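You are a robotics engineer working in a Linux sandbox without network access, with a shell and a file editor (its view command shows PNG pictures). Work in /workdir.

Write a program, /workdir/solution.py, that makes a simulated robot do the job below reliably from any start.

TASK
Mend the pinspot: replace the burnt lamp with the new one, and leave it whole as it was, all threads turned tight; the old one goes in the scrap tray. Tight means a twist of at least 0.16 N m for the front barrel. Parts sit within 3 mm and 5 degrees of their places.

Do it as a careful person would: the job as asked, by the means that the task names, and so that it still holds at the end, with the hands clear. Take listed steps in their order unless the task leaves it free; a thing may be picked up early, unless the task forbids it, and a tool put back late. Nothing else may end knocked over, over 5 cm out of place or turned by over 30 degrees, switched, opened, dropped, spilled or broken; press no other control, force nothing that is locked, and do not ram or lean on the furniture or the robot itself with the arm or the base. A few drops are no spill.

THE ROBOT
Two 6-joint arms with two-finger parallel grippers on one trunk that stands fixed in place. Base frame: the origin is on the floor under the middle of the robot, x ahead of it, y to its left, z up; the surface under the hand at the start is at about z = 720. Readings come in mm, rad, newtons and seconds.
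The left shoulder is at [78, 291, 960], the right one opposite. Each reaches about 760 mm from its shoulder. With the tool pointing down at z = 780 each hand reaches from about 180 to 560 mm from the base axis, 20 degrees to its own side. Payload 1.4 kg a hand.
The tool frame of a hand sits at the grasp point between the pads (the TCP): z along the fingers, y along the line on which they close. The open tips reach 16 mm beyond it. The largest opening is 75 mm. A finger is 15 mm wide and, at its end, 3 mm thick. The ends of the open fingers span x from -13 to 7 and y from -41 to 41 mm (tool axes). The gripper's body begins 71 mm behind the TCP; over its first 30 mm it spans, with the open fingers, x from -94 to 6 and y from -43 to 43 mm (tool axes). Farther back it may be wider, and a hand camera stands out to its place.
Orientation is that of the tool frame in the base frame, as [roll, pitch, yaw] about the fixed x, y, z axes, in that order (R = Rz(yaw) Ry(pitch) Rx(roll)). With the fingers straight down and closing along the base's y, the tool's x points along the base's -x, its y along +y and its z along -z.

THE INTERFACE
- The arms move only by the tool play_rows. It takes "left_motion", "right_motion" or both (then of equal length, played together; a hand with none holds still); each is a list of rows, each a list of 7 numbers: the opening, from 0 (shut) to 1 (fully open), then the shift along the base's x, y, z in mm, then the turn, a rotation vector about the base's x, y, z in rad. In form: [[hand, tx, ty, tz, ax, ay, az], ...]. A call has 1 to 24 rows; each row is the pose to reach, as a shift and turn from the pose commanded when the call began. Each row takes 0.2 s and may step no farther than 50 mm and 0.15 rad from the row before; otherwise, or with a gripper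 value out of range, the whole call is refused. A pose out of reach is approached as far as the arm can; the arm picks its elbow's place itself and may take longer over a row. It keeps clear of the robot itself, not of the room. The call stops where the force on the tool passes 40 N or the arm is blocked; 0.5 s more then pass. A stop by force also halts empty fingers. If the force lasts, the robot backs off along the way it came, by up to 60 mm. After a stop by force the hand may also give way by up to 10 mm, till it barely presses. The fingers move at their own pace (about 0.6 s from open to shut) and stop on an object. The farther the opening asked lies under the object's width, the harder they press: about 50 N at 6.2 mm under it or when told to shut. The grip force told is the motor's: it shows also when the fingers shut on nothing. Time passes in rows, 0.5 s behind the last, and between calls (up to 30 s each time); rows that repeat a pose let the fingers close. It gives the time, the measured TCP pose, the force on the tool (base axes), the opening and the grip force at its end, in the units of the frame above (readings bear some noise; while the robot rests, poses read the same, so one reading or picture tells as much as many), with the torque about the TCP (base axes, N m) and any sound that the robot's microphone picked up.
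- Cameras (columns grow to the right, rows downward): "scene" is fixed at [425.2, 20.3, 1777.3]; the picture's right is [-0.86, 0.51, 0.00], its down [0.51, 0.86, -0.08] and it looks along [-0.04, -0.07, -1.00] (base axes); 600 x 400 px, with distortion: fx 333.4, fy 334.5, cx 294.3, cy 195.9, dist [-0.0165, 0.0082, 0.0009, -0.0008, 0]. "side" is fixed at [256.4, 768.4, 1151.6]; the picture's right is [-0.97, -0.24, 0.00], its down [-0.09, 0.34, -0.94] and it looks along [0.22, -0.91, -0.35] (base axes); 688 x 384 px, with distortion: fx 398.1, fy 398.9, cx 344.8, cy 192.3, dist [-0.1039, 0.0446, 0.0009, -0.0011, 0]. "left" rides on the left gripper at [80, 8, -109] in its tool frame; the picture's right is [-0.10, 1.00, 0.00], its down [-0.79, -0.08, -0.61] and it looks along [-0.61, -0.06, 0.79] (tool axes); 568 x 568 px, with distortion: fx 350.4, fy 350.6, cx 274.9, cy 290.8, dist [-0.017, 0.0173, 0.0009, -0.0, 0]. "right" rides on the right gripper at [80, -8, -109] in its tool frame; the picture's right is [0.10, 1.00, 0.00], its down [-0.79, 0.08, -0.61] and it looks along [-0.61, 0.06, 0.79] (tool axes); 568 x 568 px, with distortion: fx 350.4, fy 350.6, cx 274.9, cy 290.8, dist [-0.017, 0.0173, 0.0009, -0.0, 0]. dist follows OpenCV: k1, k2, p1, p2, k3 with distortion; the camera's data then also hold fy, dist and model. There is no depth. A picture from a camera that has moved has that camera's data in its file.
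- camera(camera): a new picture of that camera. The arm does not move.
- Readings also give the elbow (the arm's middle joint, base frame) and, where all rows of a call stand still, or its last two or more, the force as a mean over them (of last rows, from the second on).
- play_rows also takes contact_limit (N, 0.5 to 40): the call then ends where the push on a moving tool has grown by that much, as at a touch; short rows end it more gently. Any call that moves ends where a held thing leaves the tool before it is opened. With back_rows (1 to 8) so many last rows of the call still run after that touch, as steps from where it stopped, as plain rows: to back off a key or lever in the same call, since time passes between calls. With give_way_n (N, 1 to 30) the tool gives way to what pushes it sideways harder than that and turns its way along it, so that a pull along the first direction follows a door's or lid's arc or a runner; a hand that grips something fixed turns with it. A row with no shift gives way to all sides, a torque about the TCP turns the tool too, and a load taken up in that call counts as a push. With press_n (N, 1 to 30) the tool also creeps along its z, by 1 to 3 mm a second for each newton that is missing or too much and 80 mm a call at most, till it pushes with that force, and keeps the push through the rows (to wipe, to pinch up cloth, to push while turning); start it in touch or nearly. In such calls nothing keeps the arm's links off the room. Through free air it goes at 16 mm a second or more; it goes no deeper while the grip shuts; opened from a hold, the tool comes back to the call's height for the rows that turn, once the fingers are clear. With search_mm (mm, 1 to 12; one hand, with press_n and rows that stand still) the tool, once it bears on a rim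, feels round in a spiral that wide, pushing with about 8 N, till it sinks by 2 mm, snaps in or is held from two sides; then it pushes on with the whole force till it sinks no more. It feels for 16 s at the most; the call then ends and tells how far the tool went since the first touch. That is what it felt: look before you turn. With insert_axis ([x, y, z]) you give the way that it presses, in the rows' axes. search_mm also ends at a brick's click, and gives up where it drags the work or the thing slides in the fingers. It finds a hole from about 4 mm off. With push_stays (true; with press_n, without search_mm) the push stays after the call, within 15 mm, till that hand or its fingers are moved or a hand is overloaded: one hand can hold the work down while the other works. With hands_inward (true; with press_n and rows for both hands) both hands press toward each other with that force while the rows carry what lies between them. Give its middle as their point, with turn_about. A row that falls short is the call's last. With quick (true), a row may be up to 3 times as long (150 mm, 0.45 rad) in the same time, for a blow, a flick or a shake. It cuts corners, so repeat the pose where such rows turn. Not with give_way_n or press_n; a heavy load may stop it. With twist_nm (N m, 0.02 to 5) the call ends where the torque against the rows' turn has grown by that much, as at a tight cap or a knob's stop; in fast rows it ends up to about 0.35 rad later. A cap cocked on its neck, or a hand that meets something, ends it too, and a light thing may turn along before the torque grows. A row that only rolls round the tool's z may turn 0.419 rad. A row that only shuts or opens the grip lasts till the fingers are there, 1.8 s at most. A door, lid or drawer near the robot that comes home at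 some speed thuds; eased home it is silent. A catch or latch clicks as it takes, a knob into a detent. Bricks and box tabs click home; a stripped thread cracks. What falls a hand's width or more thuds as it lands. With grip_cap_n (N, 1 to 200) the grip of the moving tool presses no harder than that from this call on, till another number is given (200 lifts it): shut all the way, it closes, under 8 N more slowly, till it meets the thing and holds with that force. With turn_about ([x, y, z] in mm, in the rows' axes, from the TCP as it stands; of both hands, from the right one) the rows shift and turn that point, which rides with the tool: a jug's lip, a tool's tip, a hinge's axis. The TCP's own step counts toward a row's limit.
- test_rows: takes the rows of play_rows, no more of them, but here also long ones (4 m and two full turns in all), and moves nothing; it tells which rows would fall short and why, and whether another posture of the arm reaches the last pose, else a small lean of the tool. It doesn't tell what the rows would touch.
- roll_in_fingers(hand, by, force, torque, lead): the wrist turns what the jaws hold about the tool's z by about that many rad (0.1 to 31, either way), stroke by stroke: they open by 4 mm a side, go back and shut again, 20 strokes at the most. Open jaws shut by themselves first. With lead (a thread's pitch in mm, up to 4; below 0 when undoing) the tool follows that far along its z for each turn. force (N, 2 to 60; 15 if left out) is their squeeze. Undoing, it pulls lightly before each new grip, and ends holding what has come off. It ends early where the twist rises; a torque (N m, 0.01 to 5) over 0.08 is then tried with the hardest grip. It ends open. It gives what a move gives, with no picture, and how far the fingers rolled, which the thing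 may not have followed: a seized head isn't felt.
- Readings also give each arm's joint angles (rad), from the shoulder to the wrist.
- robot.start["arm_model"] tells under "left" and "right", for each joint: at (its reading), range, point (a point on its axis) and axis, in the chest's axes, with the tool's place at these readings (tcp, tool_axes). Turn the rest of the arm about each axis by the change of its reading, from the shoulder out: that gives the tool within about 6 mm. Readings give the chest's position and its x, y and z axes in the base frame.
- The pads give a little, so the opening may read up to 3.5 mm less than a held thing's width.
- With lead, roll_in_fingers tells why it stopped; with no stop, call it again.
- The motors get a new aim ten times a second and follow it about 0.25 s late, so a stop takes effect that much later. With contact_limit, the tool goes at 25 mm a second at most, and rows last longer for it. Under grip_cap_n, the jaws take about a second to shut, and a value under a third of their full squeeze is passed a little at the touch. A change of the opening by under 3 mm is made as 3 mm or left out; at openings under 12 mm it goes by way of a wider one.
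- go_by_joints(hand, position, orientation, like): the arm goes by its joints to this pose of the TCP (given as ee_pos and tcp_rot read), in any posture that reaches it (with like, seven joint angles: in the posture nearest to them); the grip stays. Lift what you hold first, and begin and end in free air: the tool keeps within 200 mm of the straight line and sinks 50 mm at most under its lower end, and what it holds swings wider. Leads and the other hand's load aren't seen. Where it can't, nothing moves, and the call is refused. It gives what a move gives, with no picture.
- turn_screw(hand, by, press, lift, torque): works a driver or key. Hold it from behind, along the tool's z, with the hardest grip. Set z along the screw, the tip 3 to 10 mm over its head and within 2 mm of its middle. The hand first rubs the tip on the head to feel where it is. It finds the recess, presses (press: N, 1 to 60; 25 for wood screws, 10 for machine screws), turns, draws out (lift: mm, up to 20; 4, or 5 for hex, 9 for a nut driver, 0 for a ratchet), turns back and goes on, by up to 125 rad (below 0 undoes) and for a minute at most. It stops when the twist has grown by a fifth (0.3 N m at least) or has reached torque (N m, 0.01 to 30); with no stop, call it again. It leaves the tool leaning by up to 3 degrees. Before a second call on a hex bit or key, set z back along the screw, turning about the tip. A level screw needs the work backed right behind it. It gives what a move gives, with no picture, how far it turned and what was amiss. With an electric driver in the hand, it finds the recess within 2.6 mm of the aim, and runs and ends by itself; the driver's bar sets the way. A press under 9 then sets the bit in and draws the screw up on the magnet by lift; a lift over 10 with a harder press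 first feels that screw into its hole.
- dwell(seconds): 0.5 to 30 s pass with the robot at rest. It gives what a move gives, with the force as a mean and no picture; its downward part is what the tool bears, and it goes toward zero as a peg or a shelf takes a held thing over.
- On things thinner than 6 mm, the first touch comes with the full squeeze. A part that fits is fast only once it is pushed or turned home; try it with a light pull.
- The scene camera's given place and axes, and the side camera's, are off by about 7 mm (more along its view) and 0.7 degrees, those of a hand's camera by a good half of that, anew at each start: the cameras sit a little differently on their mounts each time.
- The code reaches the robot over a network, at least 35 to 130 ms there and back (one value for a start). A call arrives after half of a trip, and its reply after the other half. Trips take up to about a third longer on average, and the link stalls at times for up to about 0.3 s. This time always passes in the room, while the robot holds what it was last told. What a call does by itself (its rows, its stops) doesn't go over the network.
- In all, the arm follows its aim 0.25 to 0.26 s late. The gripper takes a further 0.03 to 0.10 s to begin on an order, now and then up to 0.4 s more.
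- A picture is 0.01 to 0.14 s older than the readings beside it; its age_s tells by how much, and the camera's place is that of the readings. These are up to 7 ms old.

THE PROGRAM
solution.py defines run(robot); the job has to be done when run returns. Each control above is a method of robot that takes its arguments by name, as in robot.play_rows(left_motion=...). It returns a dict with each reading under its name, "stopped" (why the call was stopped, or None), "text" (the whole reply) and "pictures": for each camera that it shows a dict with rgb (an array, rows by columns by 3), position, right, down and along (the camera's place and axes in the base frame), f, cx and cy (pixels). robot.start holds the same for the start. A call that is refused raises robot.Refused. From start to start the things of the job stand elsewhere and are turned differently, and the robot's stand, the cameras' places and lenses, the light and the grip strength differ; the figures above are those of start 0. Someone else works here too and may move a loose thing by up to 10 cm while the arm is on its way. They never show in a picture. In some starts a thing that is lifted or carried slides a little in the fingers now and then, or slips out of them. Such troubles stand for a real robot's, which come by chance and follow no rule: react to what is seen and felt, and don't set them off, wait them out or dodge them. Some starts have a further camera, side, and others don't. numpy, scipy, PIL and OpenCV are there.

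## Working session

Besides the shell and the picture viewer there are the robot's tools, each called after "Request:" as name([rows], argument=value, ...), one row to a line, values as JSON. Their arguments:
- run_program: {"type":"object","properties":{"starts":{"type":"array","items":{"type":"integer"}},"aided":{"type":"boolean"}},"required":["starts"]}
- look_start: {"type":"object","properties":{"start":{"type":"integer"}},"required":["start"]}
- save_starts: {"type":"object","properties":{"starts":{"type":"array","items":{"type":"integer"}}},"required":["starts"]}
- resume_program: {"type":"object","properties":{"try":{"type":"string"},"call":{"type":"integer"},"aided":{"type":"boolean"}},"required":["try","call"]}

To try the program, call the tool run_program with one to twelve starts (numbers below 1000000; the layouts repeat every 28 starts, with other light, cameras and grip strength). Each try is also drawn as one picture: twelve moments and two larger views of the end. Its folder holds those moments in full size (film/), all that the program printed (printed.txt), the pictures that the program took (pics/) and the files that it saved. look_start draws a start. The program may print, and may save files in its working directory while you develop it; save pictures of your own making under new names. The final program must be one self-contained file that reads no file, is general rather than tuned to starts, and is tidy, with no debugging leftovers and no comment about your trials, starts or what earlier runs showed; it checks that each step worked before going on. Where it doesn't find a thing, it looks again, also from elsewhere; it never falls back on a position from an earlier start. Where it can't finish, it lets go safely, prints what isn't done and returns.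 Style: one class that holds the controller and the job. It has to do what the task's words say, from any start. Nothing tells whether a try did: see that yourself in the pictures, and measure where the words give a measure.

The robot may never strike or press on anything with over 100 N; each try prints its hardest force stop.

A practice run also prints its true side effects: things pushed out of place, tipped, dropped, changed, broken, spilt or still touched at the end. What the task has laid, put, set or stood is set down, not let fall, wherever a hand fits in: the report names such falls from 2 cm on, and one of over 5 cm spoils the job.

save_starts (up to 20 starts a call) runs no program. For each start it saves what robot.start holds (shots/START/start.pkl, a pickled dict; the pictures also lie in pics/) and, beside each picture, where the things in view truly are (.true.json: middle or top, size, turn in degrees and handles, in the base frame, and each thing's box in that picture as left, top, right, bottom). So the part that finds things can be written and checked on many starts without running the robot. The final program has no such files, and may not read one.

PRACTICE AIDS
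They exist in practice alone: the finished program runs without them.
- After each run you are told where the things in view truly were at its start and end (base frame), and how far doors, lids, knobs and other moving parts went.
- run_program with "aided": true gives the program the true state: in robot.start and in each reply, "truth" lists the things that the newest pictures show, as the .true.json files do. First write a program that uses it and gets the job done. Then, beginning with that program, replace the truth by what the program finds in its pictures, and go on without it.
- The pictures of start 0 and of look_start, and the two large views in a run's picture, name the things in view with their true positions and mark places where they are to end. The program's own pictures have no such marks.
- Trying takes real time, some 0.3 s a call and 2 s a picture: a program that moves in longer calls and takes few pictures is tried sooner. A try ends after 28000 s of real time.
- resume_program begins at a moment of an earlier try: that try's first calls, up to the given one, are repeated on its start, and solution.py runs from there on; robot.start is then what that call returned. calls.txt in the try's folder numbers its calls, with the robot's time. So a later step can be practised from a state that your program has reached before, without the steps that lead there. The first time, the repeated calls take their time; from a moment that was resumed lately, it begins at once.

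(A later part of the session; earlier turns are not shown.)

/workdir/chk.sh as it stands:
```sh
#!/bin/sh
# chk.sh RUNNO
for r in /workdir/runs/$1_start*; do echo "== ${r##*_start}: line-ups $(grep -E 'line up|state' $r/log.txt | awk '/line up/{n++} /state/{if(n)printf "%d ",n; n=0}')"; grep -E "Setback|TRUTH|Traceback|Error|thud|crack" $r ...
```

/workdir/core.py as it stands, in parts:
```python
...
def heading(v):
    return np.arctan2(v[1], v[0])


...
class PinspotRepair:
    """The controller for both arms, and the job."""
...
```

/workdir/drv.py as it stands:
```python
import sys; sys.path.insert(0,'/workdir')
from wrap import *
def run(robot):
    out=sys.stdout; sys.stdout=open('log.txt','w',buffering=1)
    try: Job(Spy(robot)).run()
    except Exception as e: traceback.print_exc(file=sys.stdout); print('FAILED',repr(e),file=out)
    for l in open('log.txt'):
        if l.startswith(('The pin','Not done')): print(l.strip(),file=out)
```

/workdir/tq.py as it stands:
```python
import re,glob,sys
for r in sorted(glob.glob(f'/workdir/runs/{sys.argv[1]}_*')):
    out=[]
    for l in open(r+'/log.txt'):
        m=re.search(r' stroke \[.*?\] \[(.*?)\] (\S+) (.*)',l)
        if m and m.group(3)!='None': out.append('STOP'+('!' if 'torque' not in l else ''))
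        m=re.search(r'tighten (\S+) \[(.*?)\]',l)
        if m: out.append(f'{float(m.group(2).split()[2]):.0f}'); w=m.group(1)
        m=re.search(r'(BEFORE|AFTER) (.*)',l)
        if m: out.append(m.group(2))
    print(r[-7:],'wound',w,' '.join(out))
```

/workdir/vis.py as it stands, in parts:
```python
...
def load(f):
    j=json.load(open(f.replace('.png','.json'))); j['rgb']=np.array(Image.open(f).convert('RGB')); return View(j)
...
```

Request:
run_program(starts=[113,114,115,116,117,118,119,120,121,122,123,124])

```text
start 113: the program ran to its end; ended at 1091 s after 529 calls; force stops 0; side effects: none; picture: runs/074_start113/film.png
truly, at the start (base frame, mm): amber filter lens middle [455.0, -20.0, 848.0], turned -90.0 degrees; new lamp middle [438.0, 264.0, 733.0], turned 97.0 degrees; front barrel middle [455.0, -20.0, 826.0], turned -90.0 degrees; scrap tray top [390.0, -321.0, 724.0], turned -61.0 degrees; lamp block middle [398.0, 225.0, 729.0], turned -118.0 degrees; pinspot body middle [455.0, -20.0, 758.0], turned -90.0 degrees; scrap tray middle [390.0, -321.0, 736.0], turned -61.0 degrees; pinspot leaflet middle [679.0, -52.0, 853.0], turned -94.0 degrees
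truly, at the end (base frame, mm): lens tube middle [454.0, -20.0, 817.0], turned -81.0 degrees; amber filter lens middle [454.0, -20.0, 848.0], turned -98.0 degrees; new lamp middle [455.0, -20.0, 804.0], turned 136.0 degrees; front barrel middle [455.0, -20.0, 826.0], turned -73.0 degrees; burnt lamp middle [386.0, -324.0, 738.0], turned -94.0 degrees; scrap tray top [390.0, -321.0, 724.0], turned -61.0 degrees; scrap tray middle [390.0, -321.0, 736.0], turned -61.0 degrees; lamp block middle [397.0, 224.0, 729.0], turned -119.0 degrees
Setback: the lens tube slipped out from under the lens.
Setback: the lens tube is nowhere in sight.
The pinspot is mended.

start 114: the program ran to its end; ended at 960 s after 463 calls; force stops 0; side effects: none; picture: runs/074_start114/film.png
truly, at the start (base frame, mm): amber filter lens middle [455.0, -20.0, 848.0], turned -90.0 degrees; new lamp middle [523.0, 154.0, 734.0], turned 116.0 degrees; front barrel middle [455.0, -20.0, 826.0], turned -90.0 degrees; scrap tray top [459.0, -298.0, 724.0], turned -62.0 degrees; lamp block middle [383.0, 156.0, 729.0], turned -62.0 degrees; pinspot body middle [455.0, -20.0, 758.0], turned -90.0 degrees; scrap tray middle [459.0, -298.0, 736.0], turned -62.0 degrees
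truly, at the end (base frame, mm): lens tube middle [453.0, -21.0, 817.0], turned -91.0 degrees; amber filter lens middle [453.0, -21.0, 848.0], turned -92.0 degrees; new lamp middle [454.0, -21.0, 804.0], turned 141.0 degrees; front barrel middle [454.0, -21.0, 826.0], turned -70.0 degrees; burnt lamp middle [460.0, -304.0, 738.0], turned 162.0 degrees; scrap tray top [457.0, -299.0, 724.0], turned -63.0 degrees; scrap tray middle [457.0, -299.0, 736.0], turned -63.0 degrees; lamp block middle [383.0, 156.0, 729.0], turned -62.0 degrees
The pinspot is mended.

start 115: the program ran to its end; ended at 969 s after 472 calls; force stops 0; side effects: none; picture: runs/074_start115/film.png
truly, at the start (base frame, mm): amber filter lens middle [455.0, -20.0, 848.0], turned -90.0 degrees; new lamp middle [574.0, 183.0, 733.0], turned -162.0 degrees; front barrel middle [455.0, -20.0, 826.0], turned -90.0 degrees; scrap tray top [347.0, -197.0, 724.0], turned -93.0 degrees; scrap tray middle [347.0, -197.0, 736.0], turned -93.0 degrees; pinspot body middle [455.0, -20.0, 758.0], turned -90.0 degrees; lamp block middle [490.0, 154.0, 729.0], turned -90.0 degrees
truly, at the end (base frame, mm): lens tube middle [454.0, -19.0, 817.0], turned -96.0 degrees; amber filter lens middle [454.0, -20.0, 848.0], turned -94.0 degrees; new lamp middle [455.0, -20.0, 804.0], turned 164.0 degrees; front barrel middle [455.0, -20.0, 826.0], turned -67.0 degrees; burnt lamp middle [349.0, -207.0, 738.0], turned -32.0 degrees; scrap tray top [347.0, -197.0, 724.0], turned -93.0 degrees; scrap tray middle [347.0, -197.0, 736.0], turned -93.0 degrees; lamp block middle [490.0, 154.0, 729.0], turned -90.0 degrees
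The pinspot is mended.

start 116: the program ran to its end; ended at 912 s after 455 calls; force stops 0; side effects: none; picture: runs/074_start116/film.png
truly, at the start (base frame, mm): amber filter lens middle [355.0, 30.0, 848.0], turned -90.0 degrees; new lamp middle [411.0, 350.0, 734.0], turned 86.0 degrees; front barrel middle [355.0, 30.0, 826.0], turned -90.0 degrees; scrap tray top [283.0, -200.0, 724.0], turned -95.0 degrees; pinspot body middle [355.0, 30.0, 758.0], turned -90.0 degrees; scrap tray middle [283.0, -200.0, 736.0], turned -95.0 degrees; lamp block middle [280.0, 180.0, 729.0], turned -79.0 degrees; pinspot leaflet middle [577.0, 121.0, 853.0], turned -90.0 degrees
truly, at the end (base frame, mm): amber filter lens middle [354.0, 30.0, 848.0], turned -88.0 degrees; new lamp middle [355.0, 30.0, 804.0], turned 129.0 degrees; front barrel middle [355.0, 30.0, 826.0], turned -63.0 degrees; burnt lamp middle [278.0, -208.0, 738.0], turned -72.0 degrees; scrap tray top [283.0, -200.0, 724.0], turned -95.0 degrees; scrap tray middle [283.0, -200.0, 736.0], turned -95.0 degrees; lamp block middle [280.0, 180.0, 729.0], turned -79.0 degrees; pinspot body middle [355.0, 30.0, 758.0], turned -90.0 degrees
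The pinspot is mended.

start 117: the program ran to its end; ended at 990 s after 481 calls; force stops 0; side effects: none; picture: runs/074_start117/film.png
truly, at the start (base frame, mm): amber filter lens middle [505.0, 30.0, 848.0], turned -90.0 degrees; new lamp middle [447.0, 225.0, 733.0], turned 120.0 degrees; front barrel middle [505.0, 30.0, 826.0], turned -90.0 degrees; scrap tray top [445.0, -190.0, 724.0], turned -113.0 degrees; pinspot body middle [505.0, 30.0, 758.0], turned -90.0 degrees; scrap tray middle [445.0, -190.0, 736.0], turned -113.0 degrees; lamp block middle [516.0, 350.0, 729.0], turned -121.0 degrees
truly, at the end (base frame, mm): lens tube middle [506.0, 30.0, 817.0], turned -98.0 degrees; amber filter lens middle [506.0, 30.0, 848.0], turned -96.0 degrees; new lamp middle [505.0, 30.0, 804.0], turned 152.0 degrees; front barrel middle [505.0, 30.0, 826.0], turned -101.0 degrees; burnt lamp middle [446.0, -174.0, 737.0], turned 146.0 degrees; scrap tray top [446.0, -190.0, 724.0], turned -113.0 degrees; lamp block middle [516.0, 350.0, 729.0], turned -121.0 degrees; scrap tray middle [446.0, -190.0, 736.0], turned -113.0 degrees
The pinspot is mended.

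start 118: the program ran to its end; ended at 927 s after 433 calls; force stops 0; side effects: none; picture: runs/074_start118/film.png
truly, at the start (base frame, mm): amber filter lens middle [505.0, -70.0, 848.0], turned -90.0 degrees; new lamp middle [396.0, 46.0, 734.0], turned -113.0 degrees; front barrel middle [505.0, -70.0, 826.0], turned -90.0 degrees; scrap tray top [452.0, -355.0, 724.0], turned -91.0 degrees; pinspot body middle [505.0, -70.0, 758.0], turned -90.0 degrees; lamp block middle [477.0, 256.0, 729.0], turned -90.0 degrees; scrap tray middle [452.0, -355.0, 736.0], turned -91.0 degrees
truly, at the end (base frame, mm): amber filter lens middle [504.0, -69.0, 848.0], turned -85.0 degrees; new lamp middle [505.0, -70.0, 804.0], turned 93.0 degrees; front barrel middle [505.0, -70.0, 826.0], turned -48.0 degrees; burnt lamp middle [453.0, -351.0, 738.0], turned -174.0 degrees; scrap tray top [452.0, -355.0, 724.0], turned -91.0 degrees; scrap tray middle [452.0, -355.0, 736.0], turned -91.0 degrees; lamp block middle [477.0, 256.0, 729.0], turned -90.0 degrees
The pinspot is mended.

start 119: the program ran to its end; ended at 1001 s after 482 calls; force stops 0; side effects: none; picture: runs/074_start119/film.png
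truly, at the start (base frame, mm): amber filter lens middle [505.0, 30.0, 848.0], turned -90.0 degrees; new lamp middle [495.0, 205.0, 734.0], turned -145.0 degrees; front barrel middle [505.0, 30.0, 826.0], turned -90.0 degrees; scrap tray top [400.0, -177.0, 724.0], turned -86.0 degrees; scrap tray middle [400.0, -177.0, 736.0], turned -86.0 degrees; pinspot body middle [505.0, 30.0, 758.0], turned -90.0 degrees; lamp block middle [517.0, 294.0, 729.0], turned -99.0 degrees
truly, at the end (base frame, mm): lens tube middle [505.0, 29.0, 817.0], turned -95.0 degrees; amber filter lens middle [504.0, 28.0, 848.0], turned -93.0 degrees; new lamp middle [504.0, 28.0, 804.0], turned 122.0 degrees; front barrel middle [504.0, 28.0, 826.0], turned -45.0 degrees; burnt lamp middle [404.0, -179.0, 738.0], turned -176.0 degrees; scrap tray top [402.0, -177.0, 724.0], turned -85.0 degrees; scrap tray middle [402.0, -177.0, 736.0], turned -85.0 degrees; lamp block middle [518.0, 294.0, 729.0], turned -99.0 degrees
The pinspot is mended.

start 120: the program ran to its end; ended at 960 s after 455 calls; force stops 0; side effects: none; picture: runs/074_start120/film.png
truly, at the start (base frame, mm): amber filter lens middle [455.0, 30.0, 848.0], turned -90.0 degrees; new lamp middle [618.0, 90.0, 734.0], turned -52.0 degrees; front barrel middle [455.0, 30.0, 826.0], turned -90.0 degrees; scrap tray top [460.0, -256.0, 724.0], turned -82.0 degrees; pinspot body middle [455.0, 30.0, 758.0], turned -90.0 degrees; scrap tray middle [460.0, -256.0, 736.0], turned -82.0 degrees; lamp block middle [595.0, 304.0, 729.0], turned -106.0 degrees
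truly, at the end (base frame, mm): lens tube middle [455.0, 31.0, 817.0], turned -96.0 degrees; amber filter lens middle [455.0, 31.0, 848.0], turned -97.0 degrees; new lamp middle [455.0, 30.0, 804.0], turned -134.0 degrees; front barrel middle [455.0, 30.0, 826.0], turned -126.0 degrees; burnt lamp middle [457.0, -257.0, 738.0], turned -168.0 degrees; scrap tray top [462.0, -254.0, 724.0], turned -81.0 degrees; scrap tray middle [462.0, -254.0, 736.0], turned -81.0 degrees; lamp block middle [595.0, 304.0, 729.0], turned -106.0 degrees
The pinspot is mended.

start 121: the program ran to its end; ended at 904 s after 450 calls; force stops 0; side effects: none; picture: runs/074_start121/film.png
truly, at the start (base frame, mm): amber filter lens middle [355.0, 30.0, 848.0], turned -90.0 degrees; new lamp middle [497.0, 179.0, 734.0], turned -151.0 degrees; front barrel middle [355.0, 30.0, 826.0], turned -90.0 degrees; scrap tray top [326.0, -274.0, 724.0], turned -113.0 degrees; pinspot body middle [355.0, 30.0, 758.0], turned -90.0 degrees; scrap tray middle [326.0, -274.0, 736.0], turned -113.0 degrees; lamp block middle [378.0, 349.0, 729.0], turned -110.0 degrees; pinspot leaflet middle [579.0, -105.0, 853.0], turned -82.0 degrees
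truly, at the end (base frame, mm): amber filter lens middle [354.0, 30.0, 848.0], turned -89.0 degrees; new lamp middle [355.0, 30.0, 804.0], turned 124.0 degrees; front barrel middle [355.0, 30.0, 826.0], turned -88.0 degrees; burnt lamp middle [316.0, -280.0, 737.0], turned -132.0 degrees; scrap tray top [326.0, -274.0, 724.0], turned -113.0 degrees; scrap tray middle [326.0, -274.0, 736.0], turned -113.0 degrees; lamp block middle [378.0, 349.0, 729.0], turned -110.0 degrees; pinspot body middle [355.0, 30.0, 758.0], turned -90.0 degrees
Setback: the front barrel is not where it was.
The pinspot is mended.

start 122: the program ran to its end; ended at 928 s after 449 calls; force stops 0; side effects: none; picture: runs/074_start122/film.png
truly, at the start (base frame, mm): amber filter lens middle [405.0, 30.0, 848.0], turned -90.0 degrees; new lamp middle [535.0, 275.0, 734.0], turned -20.0 degrees; front barrel middle [405.0, 30.0, 826.0], turned -90.0 degrees; scrap tray top [477.0, -284.0, 724.0], turned -80.0 degrees; pinspot body middle [405.0, 30.0, 758.0], turned -90.0 degrees; lamp block middle [436.0, 294.0, 729.0], turned -117.0 degrees; scrap tray middle [477.0, -284.0, 736.0], turned -80.0 degrees
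truly, at the end (base frame, mm): lens tube middle [405.0, 30.0, 817.0], turned -91.0 degrees; amber filter lens middle [405.0, 30.0, 848.0], turned -92.0 degrees; new lamp middle [405.0, 30.0, 804.0], turned 161.0 degrees; front barrel middle [405.0, 30.0, 826.0], turned -88.0 degrees; burnt lamp middle [480.0, -282.0, 738.0], turned 157.0 degrees; scrap tray top [477.0, -284.0, 724.0], turned -80.0 degrees; lamp block middle [436.0, 294.0, 729.0], turned -117.0 degrees; scrap tray middle [477.0, -284.0, 736.0], turned -80.0 degrees
The pinspot is mended.

start 123: the program ran to its end; ended at 935 s after 455 calls; force stops 0; side effects: none; picture: runs/074_start123/film.png
truly, at the start (base frame, mm): amber filter lens middle [505.0, -70.0, 848.0], turned -90.0 degrees; new lamp middle [455.0, 43.0, 733.0], turned -106.0 degrees; front barrel middle [505.0, -70.0, 826.0], turned -90.0 degrees; scrap tray top [441.0, -392.0, 724.0], turned -61.0 degrees; scrap tray middle [441.0, -392.0, 736.0], turned -61.0 degrees; pinspot body middle [505.0, -70.0, 758.0], turned -90.0 degrees; lamp block middle [504.0, 214.0, 729.0], turned -99.0 degrees
truly, at the end (base frame, mm): amber filter lens middle [505.0, -69.0, 848.0], turned -88.0 degrees; new lamp middle [505.0, -70.0, 804.0], turned 130.0 degrees; front barrel middle [505.0, -70.0, 826.0], turned -116.0 degrees; burnt lamp middle [441.0, -394.0, 738.0], turned 179.0 degrees; scrap tray top [441.0, -392.0, 724.0], turned -61.0 degrees; scrap tray middle [441.0, -392.0, 736.0], turned -61.0 degrees; lamp block middle [504.0, 214.0, 729.0], turned -99.0 degrees
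The pinspot is mended.

start 124: the program ran to its end; ended at 1014 s after 472 calls; force stops 0; side effects: none; picture: runs/074_start124/film.png
truly, at the start (base frame, mm): amber filter lens middle [505.0, 30.0, 848.0], turned -90.0 degrees; new lamp middle [619.0, 159.0, 733.0], turned -23.0 degrees; front barrel middle [505.0, 30.0, 826.0], turned -90.0 degrees; scrap tray top [525.0, -307.0, 724.0], turned -82.0 degrees; pinspot body middle [505.0, 30.0, 758.0], turned -90.0 degrees; scrap tray middle [525.0, -307.0, 736.0], turned -82.0 degrees; lamp block middle [513.0, 312.0, 729.0], turned -102.0 degrees
truly, at the end (base frame, mm): lens tube middle [504.0, 30.0, 817.0], turned -90.0 degrees; amber filter lens middle [504.0, 30.0, 848.0], turned -90.0 degrees; new lamp middle [505.0, 30.0, 804.0], turned 174.0 degrees; front barrel middle [505.0, 30.0, 826.0], turned -153.0 degrees; burnt lamp middle [528.0, -319.0, 738.0], turned -24.0 degrees; scrap tray top [525.0, -307.0, 724.0], turned -82.0 degrees; lamp block middle [513.0, 312.0, 729.0], turned -102.0 degrees; scrap tray middle [525.0, -307.0, 736.0], turned -82.0 degrees
The pinspot is mended.
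```

```bash
cd /workdir; cp drv.py solution.py; sed -n 28,44p runs/072_start99/log.txt | cut -c1-170
```

```text
[167 t347 c20]   grasp 0.76 [27.4  0.5 43.9] [-30.7  -0.3 -48.4] 
[169 t352 c20]   at spot [ 2.   1.8 -0.6]
[173 t358 c20]   loose front barrel (array([360.3, -70.9, 765.6]), array([0., 0., 1.]), 0.82, np.float64(1.45))
[173 t358 c20] state ['burnt lamp', 'tube with the lens'] held [None, None] scrapped False tight False
[178 t370 c21]   at grip [ 0.  -0.7 -0.5]
[182 t377 c22]   lens 0.97 tube 0.43 30
[182 t377 c22]   grasp 0.45 [41.1 -0.6 64.4] [-31.3   1.  -48. ] SLID
[182 t377 c22]   lifted -22.7
[184 t381 c22]   lens 0.03 tube 0.4 16
[184 t381 c22] 
Setback: the lens tube slipped out from under the lens.
[187 t386 c23]   fell back? 0.71 85 -1.0 0.4
[189 t389 c24]   loose lens tube None
[191 t394 c24]   loose lens tube None
[193 t398 c25]   loose lens tube None
[195 t403 c26]   loose lens tube None
[197 t407 c27]   loose lens tube None
```

Request:
run_program(starts=[1125,2126,3127,4128,5129,6130,7131,8132,9133,10134,11135,12136], aided=true)

```text
start 1125: the program ran to its end; ended at 1035 s after 506 calls; force stops 0; side effects: none; picture: runs/075_start1125/film.png
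truly, at the start (base frame, mm): amber filter lens middle [505.0, 30.0, 848.0], turned -90.0 degrees; new lamp middle [447.0, 225.0, 733.0], turned 120.0 degrees; front barrel middle [505.0, 30.0, 826.0], turned -90.0 degrees; scrap tray top [445.0, -190.0, 724.0], turned -113.0 degrees; scrap tray middle [445.0, -190.0, 736.0], turned -113.0 degrees; pinspot body middle [505.0, 30.0, 758.0], turned -90.0 degrees; lamp block middle [516.0, 350.0, 729.0], turned -121.0 degrees
truly, at the end (base frame, mm): lens tube middle [506.0, 30.0, 817.0], turned -115.0 degrees; amber filter lens middle [506.0, 30.0, 848.0], turned -116.0 degrees; new lamp middle [505.0, 30.0, 804.0], turned 156.0 degrees; front barrel middle [505.0, 30.0, 826.0], turned -62.0 degrees; burnt lamp middle [448.0, -178.0, 738.0], turned 173.0 degrees; scrap tray top [447.0, -190.0, 724.0], turned -112.0 degrees; lamp block middle [516.0, 350.0, 729.0], turned -121.0 degrees; scrap tray middle [447.0, -190.0, 736.0], turned -112.0 degrees
The pinspot is mended.

start 2126: the program ran to its end; ended at 885 s after 427 calls; force stops 0; side effects: none; picture: runs/075_start2126/film.png
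truly, at the start (base frame, mm): amber filter lens middle [455.0, 30.0, 848.0], turned -90.0 degrees; new lamp middle [409.0, 187.0, 734.0], turned -151.0 degrees; front barrel middle [455.0, 30.0, 826.0], turned -90.0 degrees; scrap tray top [437.0, -250.0, 724.0], turned -93.0 degrees; pinspot body middle [455.0, 30.0, 758.0], turned -90.0 degrees; scrap tray middle [437.0, -250.0, 736.0], turned -93.0 degrees; pinspot leaflet middle [703.0, -58.0, 853.0], turned -99.0 degrees; lamp block middle [626.0, 285.0, 729.0], turned -118.0 degrees
truly, at the end (base frame, mm): lens tube middle [455.0, 30.0, 817.0], turned -91.0 degrees; amber filter lens middle [455.0, 30.0, 848.0], turned -94.0 degrees; new lamp middle [455.0, 30.0, 804.0], turned 118.0 degrees; front barrel middle [455.0, 30.0, 826.0], turned -35.0 degrees; burnt lamp middle [441.0, -248.0, 738.0], turned 167.0 degrees; scrap tray top [438.0, -250.0, 724.0], turned -93.0 degrees; scrap tray middle [438.0, -250.0, 736.0], turned -93.0 degrees
The pinspot is mended.

start 3127: the program ran to its end; ended at 960 s after 474 calls; force stops 0; side effects: none; picture: runs/075_start3127/film.png
truly, at the start (base frame, mm): amber filter lens middle [505.0, -120.0, 848.0], turned -90.0 degrees; new lamp middle [439.0, 115.0, 734.0], turned -162.0 degrees; front barrel middle [505.0, -120.0, 826.0], turned -90.0 degrees; scrap tray top [448.0, -441.0, 724.0], turned -113.0 degrees; pinspot body middle [505.0, -120.0, 758.0], turned -90.0 degrees; scrap tray middle [448.0, -441.0, 736.0], turned -113.0 degrees; pinspot leaflet middle [740.0, -201.0, 853.0], turned -79.0 degrees
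truly, at the end (base frame, mm): lens tube middle [505.0, -119.0, 817.0], turned -85.0 degrees; amber filter lens middle [505.0, -120.0, 848.0], turned -85.0 degrees; new lamp middle [505.0, -120.0, 804.0], turned 97.0 degrees; front barrel middle [505.0, -120.0, 826.0], turned -84.0 degrees; burnt lamp middle [455.0, -430.0, 738.0], turned 149.0 degrees; scrap tray top [449.0, -441.0, 724.0], turned -113.0 degrees; scrap tray middle [449.0, -441.0, 736.0], turned -113.0 degrees; pinspot body middle [505.0, -120.0, 758.0], turned -90.0 degrees
The pinspot is mended.

start 4128: the program ran to its end; ended at 972 s after 466 calls; force stops 0; side effects: none; picture: runs/075_start4128/film.png
truly, at the start (base frame, mm): amber filter lens middle [505.0, 30.0, 848.0], turned -90.0 degrees; new lamp middle [619.0, 159.0, 733.0], turned -23.0 degrees; front barrel middle [505.0, 30.0, 826.0], turned -90.0 degrees; scrap tray top [525.0, -307.0, 724.0], turned -82.0 degrees; pinspot body middle [505.0, 30.0, 758.0], turned -90.0 degrees; scrap tray middle [525.0, -307.0, 736.0], turned -82.0 degrees; lamp block middle [513.0, 312.0, 729.0], turned -102.0 degrees
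truly, at the end (base frame, mm): lens tube middle [505.0, 31.0, 817.0], turned -91.0 degrees; amber filter lens middle [506.0, 30.0, 848.0], turned -91.0 degrees; new lamp middle [505.0, 30.0, 804.0], turned 141.0 degrees; front barrel middle [505.0, 30.0, 826.0], turned -151.0 degrees; burnt lamp middle [529.0, -289.0, 738.0], turned 161.0 degrees; scrap tray top [525.0, -307.0, 724.0], turned -82.0 degrees; lamp block middle [513.0, 312.0, 729.0], turned -102.0 degrees; scrap tray middle [525.0, -307.0, 736.0], turned -82.0 degrees
The pinspot is mended.

start 5129: the program ran to its end; ended at 1006 s after 482 calls; force stops 0; side effects: none; picture: runs/075_start5129/film.png
truly, at the start (base frame, mm): amber filter lens middle [505.0, 30.0, 848.0], turned -90.0 degrees; new lamp middle [447.0, 225.0, 733.0], turned 120.0 degrees; front barrel middle [505.0, 30.0, 826.0], turned -90.0 degrees; scrap tray top [445.0, -190.0, 724.0], turned -113.0 degrees; scrap tray middle [445.0, -190.0, 736.0], turned -113.0 degrees; pinspot body middle [505.0, 30.0, 758.0], turned -90.0 degrees; lamp block middle [516.0, 350.0, 729.0], turned -121.0 degrees
truly, at the end (base frame, mm): lens tube middle [506.0, 30.0, 817.0], turned -104.0 degrees; amber filter lens middle [506.0, 30.0, 848.0], turned -105.0 degrees; new lamp middle [505.0, 30.0, 804.0], turned 156.0 degrees; front barrel middle [505.0, 30.0, 826.0], turned -118.0 degrees; burnt lamp middle [443.0, -206.0, 738.0], turned -37.0 degrees; scrap tray top [445.0, -190.0, 724.0], turned -113.0 degrees; lamp block middle [516.0, 350.0, 729.0], turned -121.0 degrees; scrap tray middle [445.0, -190.0, 736.0], turned -113.0 degrees
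The pinspot is mended.

start 6130: the program ran to its end; ended at 1005 s after 500 calls; force stops 0; side effects: none; picture: runs/075_start6130/film.png
truly, at the start (base frame, mm): amber filter lens middle [455.0, 30.0, 848.0], turned -90.0 degrees; new lamp middle [409.0, 187.0, 734.0], turned -151.0 degrees; front barrel middle [455.0, 30.0, 826.0], turned -90.0 degrees; scrap tray top [437.0, -250.0, 724.0], turned -93.0 degrees; pinspot body middle [455.0, 30.0, 758.0], turned -90.0 degrees; scrap tray middle [437.0, -250.0, 736.0], turned -93.0 degrees; lamp block middle [626.0, 285.0, 729.0], turned -118.0 degrees; pinspot leaflet middle [703.0, -58.0, 853.0], turned -99.0 degrees
truly, at the end (base frame, mm): lens tube middle [454.0, 29.0, 817.0], turned -82.0 degrees; amber filter lens middle [454.0, 29.0, 848.0], turned -114.0 degrees; new lamp middle [455.0, 30.0, 804.0], turned 105.0 degrees; front barrel middle [455.0, 30.0, 826.0], turned -36.0 degrees; burnt lamp middle [436.0, -252.0, 738.0], turned -108.0 degrees; scrap tray top [437.0, -251.0, 724.0], turned -93.0 degrees; scrap tray middle [437.0, -251.0, 736.0], turned -93.0 degrees
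The pinspot is mended.

start 7131: the program ran to its end; ended at 975 s after 482 calls; force stops 0; side effects: none; picture: runs/075_start7131/film.png
truly, at the start (base frame, mm): amber filter lens middle [505.0, -120.0, 848.0], turned -90.0 degrees; new lamp middle [439.0, 115.0, 734.0], turned -162.0 degrees; front barrel middle [505.0, -120.0, 826.0], turned -90.0 degrees; scrap tray top [448.0, -441.0, 724.0], turned -113.0 degrees; pinspot body middle [505.0, -120.0, 758.0], turned -90.0 degrees; scrap tray middle [448.0, -441.0, 736.0], turned -113.0 degrees
truly, at the end (base frame, mm): amber filter lens middle [505.0, -120.0, 848.0], turned -89.0 degrees; new lamp middle [505.0, -120.0, 804.0], turned 97.0 degrees; front barrel middle [505.0, -120.0, 826.0], turned -63.0 degrees; burnt lamp middle [453.0, -436.0, 738.0], turned 150.0 degrees; scrap tray top [448.0, -441.0, 724.0], turned -113.0 degrees; scrap tray middle [448.0, -441.0, 736.0], turned -113.0 degrees; pinspot body middle [505.0, -120.0, 758.0], turned -90.0 degrees
The pinspot is mended.

start 8132: the program ran to its end; ended at 1001 s after 468 calls; force stops 0; side effects: none; picture: runs/075_start8132/film.png
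truly, at the start (base frame, mm): amber filter lens middle [505.0, 30.0, 848.0], turned -90.0 degrees; new lamp middle [619.0, 159.0, 733.0], turned -23.0 degrees; front barrel middle [505.0, 30.0, 826.0], turned -90.0 degrees; scrap tray top [525.0, -307.0, 724.0], turned -82.0 degrees; pinspot body middle [505.0, 30.0, 758.0], turned -90.0 degrees; scrap tray middle [525.0, -307.0, 736.0], turned -82.0 degrees; lamp block middle [513.0, 312.0, 729.0], turned -102.0 degrees
truly, at the end (base frame, mm): lens tube middle [505.0, 31.0, 817.0], turned -88.0 degrees; amber filter lens middle [504.0, 31.0, 848.0], turned -86.0 degrees; new lamp middle [505.0, 30.0, 804.0], turned 138.0 degrees; front barrel middle [505.0, 30.0, 826.0], turned -77.0 degrees; burnt lamp middle [523.0, -322.0, 738.0], turned -29.0 degrees; scrap tray top [525.0, -307.0, 724.0], turned -82.0 degrees; lamp block middle [513.0, 312.0, 729.0], turned -102.0 degrees; scrap tray middle [525.0, -307.0, 736.0], turned -82.0 degrees
The pinspot is mended.

start 9133: the program ran to its end; ended at 918 s after 454 calls; force stops 0; side effects: none; picture: runs/075_start9133/film.png
truly, at the start (base frame, mm): amber filter lens middle [505.0, 30.0, 848.0], turned -90.0 degrees; new lamp middle [447.0, 225.0, 733.0], turned 120.0 degrees; front barrel middle [505.0, 30.0, 826.0], turned -90.0 degrees; scrap tray top [445.0, -190.0, 724.0], turned -113.0 degrees; scrap tray middle [445.0, -190.0, 736.0], turned -113.0 degrees; pinspot body middle [505.0, 30.0, 758.0], turned -90.0 degrees; lamp block middle [516.0, 350.0, 729.0], turned -121.0 degrees
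truly, at the end (base frame, mm): lens tube middle [506.0, 30.0, 817.0], turned -100.0 degrees; amber filter lens middle [506.0, 30.0, 848.0], turned -99.0 degrees; new lamp middle [505.0, 30.0, 804.0], turned 145.0 degrees; front barrel middle [505.0, 30.0, 826.0], turned -47.0 degrees; burnt lamp middle [446.0, -173.0, 737.0], turned 146.0 degrees; scrap tray top [446.0, -190.0, 724.0], turned -113.0 degrees; lamp block middle [516.0, 350.0, 729.0], turned -121.0 degrees; scrap tray middle [446.0, -190.0, 736.0], turned -113.0 degrees
The pinspot is mended.

start 10134: the program ran to its end; ended at 902 s after 439 calls; force stops 0; side effects: none; picture: runs/075_start10134/film.png
truly, at the start (base frame, mm): amber filter lens middle [455.0, 30.0, 848.0], turned -90.0 degrees; new lamp middle [409.0, 187.0, 734.0], turned -151.0 degrees; front barrel middle [455.0, 30.0, 826.0], turned -90.0 degrees; scrap tray top [437.0, -250.0, 724.0], turned -93.0 degrees; pinspot body middle [455.0, 30.0, 758.0], turned -90.0 degrees; scrap tray middle [437.0, -250.0, 736.0], turned -93.0 degrees; lamp block middle [626.0, 285.0, 729.0], turned -118.0 degrees; pinspot leaflet middle [703.0, -58.0, 853.0], turned -99.0 degrees
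truly, at the end (base frame, mm): lens tube middle [454.0, 29.0, 817.0], turned -91.0 degrees; amber filter lens middle [454.0, 30.0, 848.0], turned -91.0 degrees; new lamp middle [455.0, 30.0, 804.0], turned 105.0 degrees; front barrel middle [455.0, 30.0, 826.0], turned -33.0 degrees; burnt lamp middle [437.0, -249.0, 738.0], turned 167.0 degrees; scrap tray top [437.0, -250.0, 724.0], turned -93.0 degrees; scrap tray middle [437.0, -250.0, 736.0], turned -93.0 degrees
The pinspot is mended.

start 11135: the program ran to its end; ended at 975 s after 477 calls; force stops 0; side effects: none; picture: runs/075_start11135/film.png
truly, at the start (base frame, mm): amber filter lens middle [505.0, -120.0, 848.0], turned -90.0 degrees; new lamp middle [439.0, 115.0, 734.0], turned -162.0 degrees; front barrel middle [505.0, -120.0, 826.0], turned -90.0 degrees; scrap tray top [448.0, -441.0, 724.0], turned -113.0 degrees; pinspot body middle [505.0, -120.0, 758.0], turned -90.0 degrees; scrap tray middle [448.0, -441.0, 736.0], turned -113.0 degrees; pinspot leaflet middle [740.0, -201.0, 853.0], turned -79.0 degrees
truly, at the end (base frame, mm): amber filter lens middle [506.0, -119.0, 848.0], turned -92.0 degrees; new lamp middle [505.0, -120.0, 804.0], turned 97.0 degrees; front barrel middle [505.0, -120.0, 826.0], turned -74.0 degrees; burnt lamp middle [451.0, -437.0, 738.0], turned 150.0 degrees; scrap tray top [448.0, -441.0, 724.0], turned -113.0 degrees; scrap tray middle [448.0, -441.0, 736.0], turned -113.0 degrees; pinspot body middle [505.0, -120.0, 758.0], turned -90.0 degrees
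The pinspot is mended.

start 12136: the program ran to its end; ended at 969 s after 459 calls; force stops 0; side effects: none; picture: runs/075_start12136/film.png
truly, at the start (base frame, mm): amber filter lens middle [505.0, 30.0, 848.0], turned -90.0 degrees; new lamp middle [619.0, 159.0, 733.0], turned -23.0 degrees; front barrel middle [505.0, 30.0, 826.0], turned -90.0 degrees; scrap tray top [525.0, -307.0, 724.0], turned -82.0 degrees; pinspot body middle [505.0, 30.0, 758.0], turned -90.0 degrees; lamp block middle [513.0, 312.0, 729.0], turned -102.0 degrees; scrap tray middle [525.0, -307.0, 736.0], turned -82.0 degrees
truly, at the end (base frame, mm): lens tube middle [505.0, 30.0, 817.0], turned -93.0 degrees; amber filter lens middle [504.0, 30.0, 848.0], turned -89.0 degrees; new lamp middle [505.0, 30.0, 804.0], turned 157.0 degrees; front barrel middle [505.0, 30.0, 826.0], turned -150.0 degrees; burnt lamp middle [527.0, -319.0, 738.0], turned -25.0 degrees; scrap tray top [525.0, -307.0, 724.0], turned -82.0 degrees; lamp block middle [513.0, 312.0, 729.0], turned -102.0 degrees; scrap tray middle [525.0, -307.0, 736.0], turned -82.0 degrees
The pinspot is mended.
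```

```bash
cd /workdir; ./chk.sh 075; python3 tq.py 075 | cut -c1-220; grep -h -c SLID runs/075_*/log.txt | tr '\n' ' '; grep -h "fell back" runs/0[5-7]*/log.txt | cut -d']' -f2 | tr '\n' ';'
```

```text
== 10134: line-ups 3 2 2 
      1       308 TRUTH front barrel [336.0, -104.0, 766.0] -> [385.0, -112.0, 766.0] tilt 0
== 11135: line-ups 4 2 2 
== 1125: line-ups 3 2 2 
      1 Setback: the right hand does not get to [508.  31. 841.].
== 12136: line-ups 2 2 2 
      1       319 TRUTH front barrel [432.0, -124.0, 766.0] -> [367.0, -107.0, 766.0] tilt 0
== 2126: line-ups 3 2 2 
== 3127: line-ups 4 2 2 
      1       329 TRUTH front barrel [469.0, -276.0, 766.0] -> [566.0, -255.0, 766.0] tilt 0
== 4128: line-ups 3 2 2 
== 5129: line-ups 3 2 2 
== 6130: line-ups 4 2 2 2 
      1 Setback: the lens tube slipped out from under the lens.
      1       310 TRUTH lens tube [462.0, -414.0, 747.0] -> [386.0, -389.0, 747.0] tilt 0
== 7131: line-ups 5 2 2 
== 8132: line-ups 3 2 2 
== 9133: line-ups 3 2 2 
rt10134 wound 1078 [455.0, 30.0, 832.0] -34.0 -90.0 7 9 7 17 22 17 15 22 27 24 26 27 28 24 31 62 [455.0, 30.0, 826.0] -33.0 -90.0
rt11135 wound 1091 [505.0, -120.0, 832.0] -74.0 -90.0 4 1 7 2 4 8 17 8 15 20 24 30 26 27 24 25 27 30 49 [505.0, -120.0, 826.0] -74.0 -90.0
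art1125 wound 1110 [507.0, 30.0, 836.0] -40.0 -90.0 [505.0, 30.0, 832.0] -147.0 -90.0 STOP 7 0 5 8 5 5 4 3 6 6 4 6 6 9 17 14 18 21 24 20 22 24 26 28 26 29 32 43 60 [505.0, 30.0, 826.0] -62.0 -90.0
rt12136 wound 1089 [505.0, 30.0, 832.0] -150.0 -90.0 4 9 8 6 4 16 14 20 24 30 26 26 24 29 33 32 30 29 27 61 [505.0, 30.0, 826.0] -150.0 -90.0
art2126 wound 1080 [455.0, 30.0, 832.0] -34.0 -90.0 4 10 6 10 10 17 15 17 30 31 30 23 25 53 [455.0, 30.0, 826.0] -35.0 -90.0
art3127 wound 1104 [506.0, -118.0, 836.0] -78.0 -90.0 2 6 5 10 10 5 10 11 15 17 25 25 22 28 26 28 28 26 31 44 39 10 34 43 63 [505.0, -120.0, 826.0] -84.0 -90.0
art4128 wound 1111 [507.0, 31.0, 836.0] -138.0 -90.0 2 6 4 3 14 4 8 8 10 9 24 11 15 29 32 28 16 27 27 37 25 43 60 [505.0, 30.0, 826.0] -151.0 -90.0
art5129 wound 1148 [507.0, 31.0, 836.0] -97.0 -90.0 3 1 2 6 5 5 3 3 5 3 7 4 4 9 2 3 4 12 13 12 21 22 22 22 26 25 24 24 25 31 31 32 16 57 [505.0, 30.0, 826.0] -118.0 -90.0
art6130 wound 1081 [455.0, 30.0, 832.0] -35.0 -90.0 8 4 6 12 13 18 21 16 29 18 29 21 30 32 75 [455.0, 30.0, 826.0] -36.0 -90.0
art7131 wound 1086 [505.0, -120.0, 832.0] -63.0 -90.0 8 2 12 9 6 16 13 21 22 29 32 26 26 41 33 32 44 72 [505.0, -120.0, 826.0] -63.0 -90.0
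art8132 wound 1090 [505.0, 30.0, 832.0] -76.0 -90.0 4 4 8 8 6 13 10 20 19 20 19 22 24 21 31 30 31 29 28 28 61 [505.0, 30.0, 826.0] -77.0 -90.0
art9133 wound 1087 [508.0, 30.0, 836.0] -40.0 -90.0 STOP 2 -1 1 2 9 4 3 8 7 16 12 15 25 26 27 27 26 26 27 23 54 [505.0, 30.0, 826.0] -47.0 -90.0
0 0 0 1 0 1 1 0 0 0 1 0    fell back? 0.31 47 -1.9 0.0;   fell back? 0.43 22 -1.2 0.44;   fell back? 0.24 35 -6.8 0.0;   fell back? 0.23 18 -4.7 0.46;   fell back? 0.33 50 -0.6 0.0;   fell back? 0.3 46 -1.3 0.0;   fell back? 0.31 47 -1.0 0.0;   fell back? 0.18 22 5.0 0.07;   fell back? 0.23 29 -8.3 0.15;   fell back? 0.15 19 4.9 0.16;   fell back? 0.18 14 6.0 0.4;   fell back? 0.17 13 -0.4 0.37;   fell back? 0.22 17 7.4 0.39;   fell back? 0.22 17 -0.7 0.38;   fell back? 0.16 12 6.4 0.4;   fell back? 0.14 11 -1.0 0.38;   fell back? 0.17 13 7.0 0.4;   fell back? 0.14 11 -0.4 0.37;   fell back? 0.21 16 6.7 0.4;   fell back? 0.16 12 0.3 0.36;   fell back? 0.28 42 -0.9 0.0;   fell back? 0.25 19 -5.5 0.45;   fell back? 0.16 12 -4.9 0.44;   fell back? 0.28 44 -1.4 0.13;   fell back? 0.31 50 -1.5 0.91;   fell back? 0.22 35 -0.7 0.0;   fell back? 0.38 60 -1.0 0.92;   fell back? 0.29 47 -1.4 0.42;   fell back? 0.33 53 -0.5 0.91;   fell back? 0.24 38 -1.1 0.41;   fell back? 0.34 54 -1.3 0.89;   fell back? 0.28 45 -1.1 0.41;   fell back? 0.17 21 4.0 0.11;   fell back? 0.14 18 4.4 0.11;   fell back? 0.14 18 3.7 0.12;   fell back? 0.09 12 3.4 0.12;   fell back? 0.15 19 8.0 0.1;   fell back? 0.15 19 3.6 0.13;   fell back? 0.17 22 4.4 0.11;   fell back? 0.16 20 4.0 0.13;   fell back? 0.18 22 4.2 0.12;   fell back? 0.15 19 3.9 0.12;   fell back? 0.14 11 6.5 0.39;   fell back? 0.28 40 2.0 0.0;   fell back? 0.27 39 2.2 0.0;   fell back? 0.34 42 2.3 0.09;   fell back? 0.17 21 -1.7 0.1;   fell back? 0.71 113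 0.2 0.99;   fell back? 0.14 11 4.6 0.43;   fell back? 0.27 40 -0.9 0.0;   fell back? 0.74 92 6.8 0.94;   fell back? 0.7 78 6.7 0.95;   fell back? 0.65 81 0.3 0.96;   fell back? 0.7 112 0.5 0.99;   fell back? 0.32 48 -1.1 0.0;   fell back? 0.71 85 -1.0 0.4;   fell back? 0.62 100 -0.1 1.0;   fell back? 0.72 115 0.0 0.99;
```

```bash
cd /workdir; grep -n -B8 -A4 "Setback" runs/075_start1125/log.txt | cut -c1-180; cat t60.py; cat t73.py
```

```text
132-[347 t727 c38]     lower -67.6 lag 16.3 drift [-0.2  0.4] [-0.4 -0.1  2.7]
133-[350 t733 c38] state ['new lamp', 'tube with the lens', 'front barrel'] held [None, None] scrapped True tight False
134-[351 t733 c38] BEFORE [507.0, 30.0, 836.0] -40.0 -90.0
135-[358 t745 c39]   at grip [0.1 0.4 0.4]
136-[363 t752 c39]   restroke (array([ 1.5, -0.1,  0.8]), 0.64, 88)
137-[366 t762 c39]   stroke [-4.1 -3.5  1.6] [21.  4.  4.] 53.9 None
138-[370 t769 c39]   restroke (array([-0.3,  1.5, -0. ]), 0.72, 80)
139-[371 t771 c39] 
140:Setback: the right hand does not get to [508.  31. 841.].
141-[377 t782 c40] BEFORE [505.0, 30.0, 832.0] -147.0 -90.0
142-[383 t794 c40]   at grip [ 0.1 -0.1  2. ]
143-[388 t801 c40]   restroke (array([-0.1,  0.3,  0.6]), 0.68, 78)
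144-[391 t809 c40]   stroke [-3.4 -2.3  1.7] [11. -1. 12.] 55.5 None
from dv import *
import sys
ims=[]
for a in sys.argv[2:]:
    run,ns=a.split(':')
    for n in ns.split(','):
        v=loadview(f'runs/{run}/views/{int(n):03d}.pkl'); ims.append(label(cv2.resize(canvas(v,1),(int(sys.argv[1]),)*2,interpolation=cv2.INTER_AREA)[::-1,::-1],run[9:]+':'+n))
sheet(ims,1200//int(sys.argv[1]))
import pickle,glob,re,sys,numpy as np
from core import *
np.set_printoptions(precision=2,suppress=True,linewidth=200)
for r in sorted(sum([glob.glob(f'runs/{k}_*') for k in sys.argv[1:]],[])):
    out={}
    for l in open(r+'/log.txt'):
        m=re.match(r'\[(\d+) .*restroke (\S+)',l)
        if m:
            d=pickle.load(open(f'{r}/views/{int(m.group(1)):03d}.pkl','rb'))
            p,R=d['tool']; g=d['grasp']; pin=d['pinspot']
            miss=p+R@g.p-pin.p-UP*62
            ph='on' if 'burnt lamp' in d['truth'] and int(m.group(1))>270 else 'off'
            out.setdefault(ph,[]).append((norm((p-pin.p)[:2]),(p-pin.p)[2]-122,np.degrees(np.arccos(-R[2,2])),np.degrees(heading(R[:,2])),m.group(2)=='None',*d['q']))
    s=f'{r[-7:]} {pin.p[:2].round()}'
    for ph,a in out.items():
        a=np.array(a); s+=f' | {ph} xy {a[:,0].max():4.1f} z {a[:,1].min():5.1f} lean {np.median(a[:,2]):.0f} az {np.median(a[:,3]):.0f} none {a[:,4].sum():.0f}'
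    print(s,np.median(a[:,5:],0))
```

```bash
cd /workdir; python3 t60.py 300 075_start1125:363,370,377,388 072_start89:363,370,377,389; cat > t78.py <<'E'
import pickle,sys,numpy as np
from core import *
np.set_printoptions(precision=2,suppress=True,linewidth=200)
for a in sys.argv[1:]:
    r,ns=a.split(':')
    for n in ns.split(','):
        d=pickle.load(open(f'runs/{r}/views/{int(n):03d}.pkl','rb')); p,R=d['tool']
        print(r,n,'tool',p.round(1),'lean',round(np.degrees(np.arccos(-R[2,2]))),'az',round(np.degrees(heading(R[:,2]))),'q',d['q'],'grasp',d['grasp'].p.round(1),'pin',d['pinspot'].p.round(1))
E
python3 t78.py 075_start1125:363,370,388 072_start89:363,370,389
```

```text
075_start1125 363 tool [510.3  30.  839.6] lean 40 az 86 q [ 0.5   1.07  0.84  0.9   0.98 -0.91] grasp [37.4  0.  45.9] pin [507.4  30.4 719.5]
075_start1125 370 tool [515.5  32.5 847.8] lean 40 az 87 q [ 0.49  1.11  0.75  0.95  0.97 -0.91] grasp [37.4  0.  45.9] pin [508.9  30.3 720.3]
075_start1125 388 tool [509.2  30.2 843.9] lean 40 az 66 q [ 0.53  0.9   1.17  0.55  1.17 -0.53] grasp [37.4 -0.  47.8] pin [507.5  30.6 719.5]
072_start89 363 tool [510.9  31.  840.9] lean 40 az 86 q [ 0.5   1.08  0.81  0.9   0.97 -0.91] grasp [37.8  0.  45.5] pin [507.2  29.4 718.1]
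072_start89 370 tool [512.6  32.8 846. ] lean 39 az 86 q [ 0.5   1.13  0.69  0.99  0.98 -0.91] grasp [37.8  0.  45.5] pin [506.9  29.1 720.4]
072_start89 389 tool [505.7  26.1 835.1] lean 39 az 66 q [ 0.53  0.92  1.17  0.56  1.17 -0.55] grasp [30.8 -0.  43.8] pin [506.5  28.3 719.5]
```

View /workdir/v/a.png

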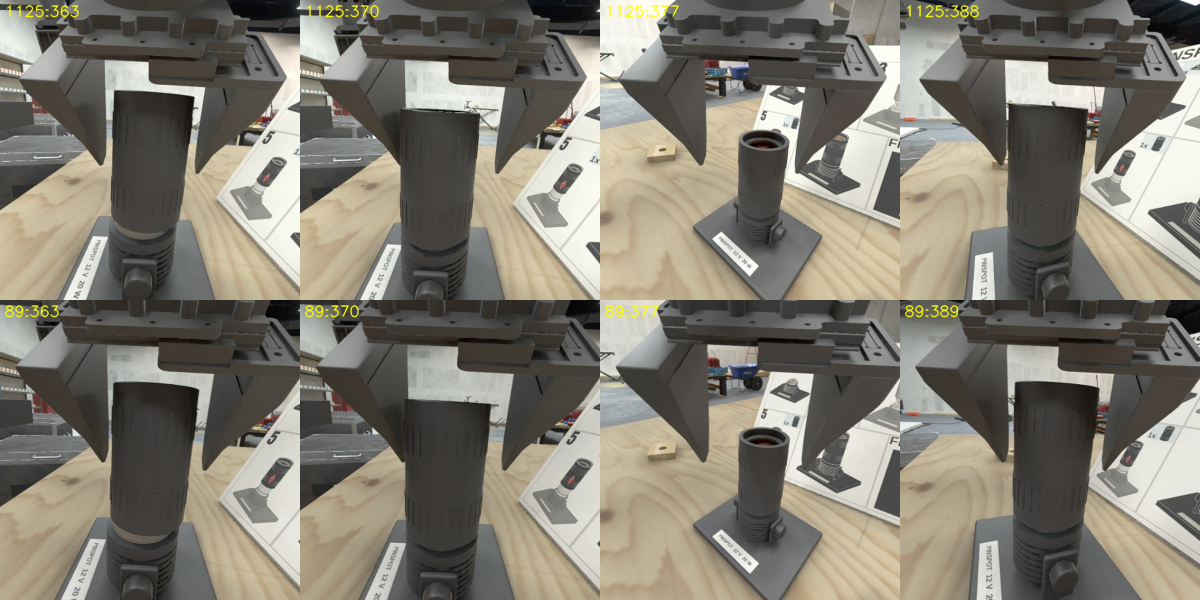

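```bash
cd /workdir; grep -n -A22 "^def posture" src/1_geometry.py; cat t77.py; python3 - <<'E'
import pickle
from core import *
class R0: start=pickle.load(open('/workdir/shots/4/start.pkl','rb'))
F=PinspotRepair(R0); print(F.right.limits)
E
```

```text
106:def posture(arm, p, R, q=None, margin=.04):
107-    """The joint readings at which the tool truly has this pose, or None if it is out of reach."""
108-    if any(norm(p - place) < 30 and norm(turn_of(R @ axes.T)) < .3 for place, axes in arm.shunned):
109-        return None
110-    q = inverse(arm, p - arm.shift, R, (arm.rest if q is None else q) + arm.offsets)
111-    return None if q is None or leeway(arm, q - arm.offsets).min() < margin else q - arm.offsets
112-
113-
114-def nearest(arm, p, R, q):
115-    """The posture for this pose; if there is none, one that gives up some of the turn to keep the place."""
116-    def misfit(q):
117-        place, axes = true_pose(arm, q)
118-        return np.r_[place - p, 40 * turn_of(axes @ R.T), 1000 * np.minimum(leeway(arm, q), 0)]
119-    exact = posture(arm, p, R, q, 0)
120-    return least_squares(misfit, q, max_nfev=12).x if exact is None else exact
121-
122-
123-def eased(count):
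124-    """Shares of a move for so many rows, speeding up and slowing down over a few of them."""
125-    i = np.arange(count) + .5
126-    speed = np.minimum(np.minimum(i, count - i), 4)
127-    return np.cumsum(speed) / speed.sum()
128-
import pickle,glob,re,sys,numpy as np
from core import *
for r in sorted(sum([glob.glob(f'runs/{k}_*') for k in sys.argv[1:]],[])):
    ns=[int(m.group(1)) for l in open(r+'/log.txt') if (m:=re.match(r'\[(\d+) .*restroke',l))]
    st=pickle.load(open(sorted(glob.glob(r+'/state_*.pkl'),key=lambda f:int(f.split('_')[-1][:-4]))[-1],'rb'))[1]
    s=PinspotRepair.__new__(PinspotRepair); s.__dict__.update(st); arm=s.right; out=[]
    for n in (ns[0],ns[-1]):
        d=pickle.load(open(f'{r}/views/{n:03d}.pkl','rb')); arm.grasp=d['grasp']; s.pinspot=d['pinspot']
        a,b=s.strokes(arm); qs=[posture(arm,*s.on_axis(arm,62,x)) for x in(a,b)]
        run=s.azimuths(arm,((60,0),(138+47,0)))
        out.append(f'{np.degrees(b-a):.0f} q2 {qs[0][2]:.2f} {qs[1][2]:.2f} lift {len(run)}')
    print(r[-2:],s.pinspot.p[:2].round(),out)
[[-2.58309  3.01942]
 [-1.53589  2.05949]
 [ 0.03491  3.05433]
 [-1.53589  1.53589]
 [ 0.03491  3.10669]
 [-2.05949  2.05949]]
```

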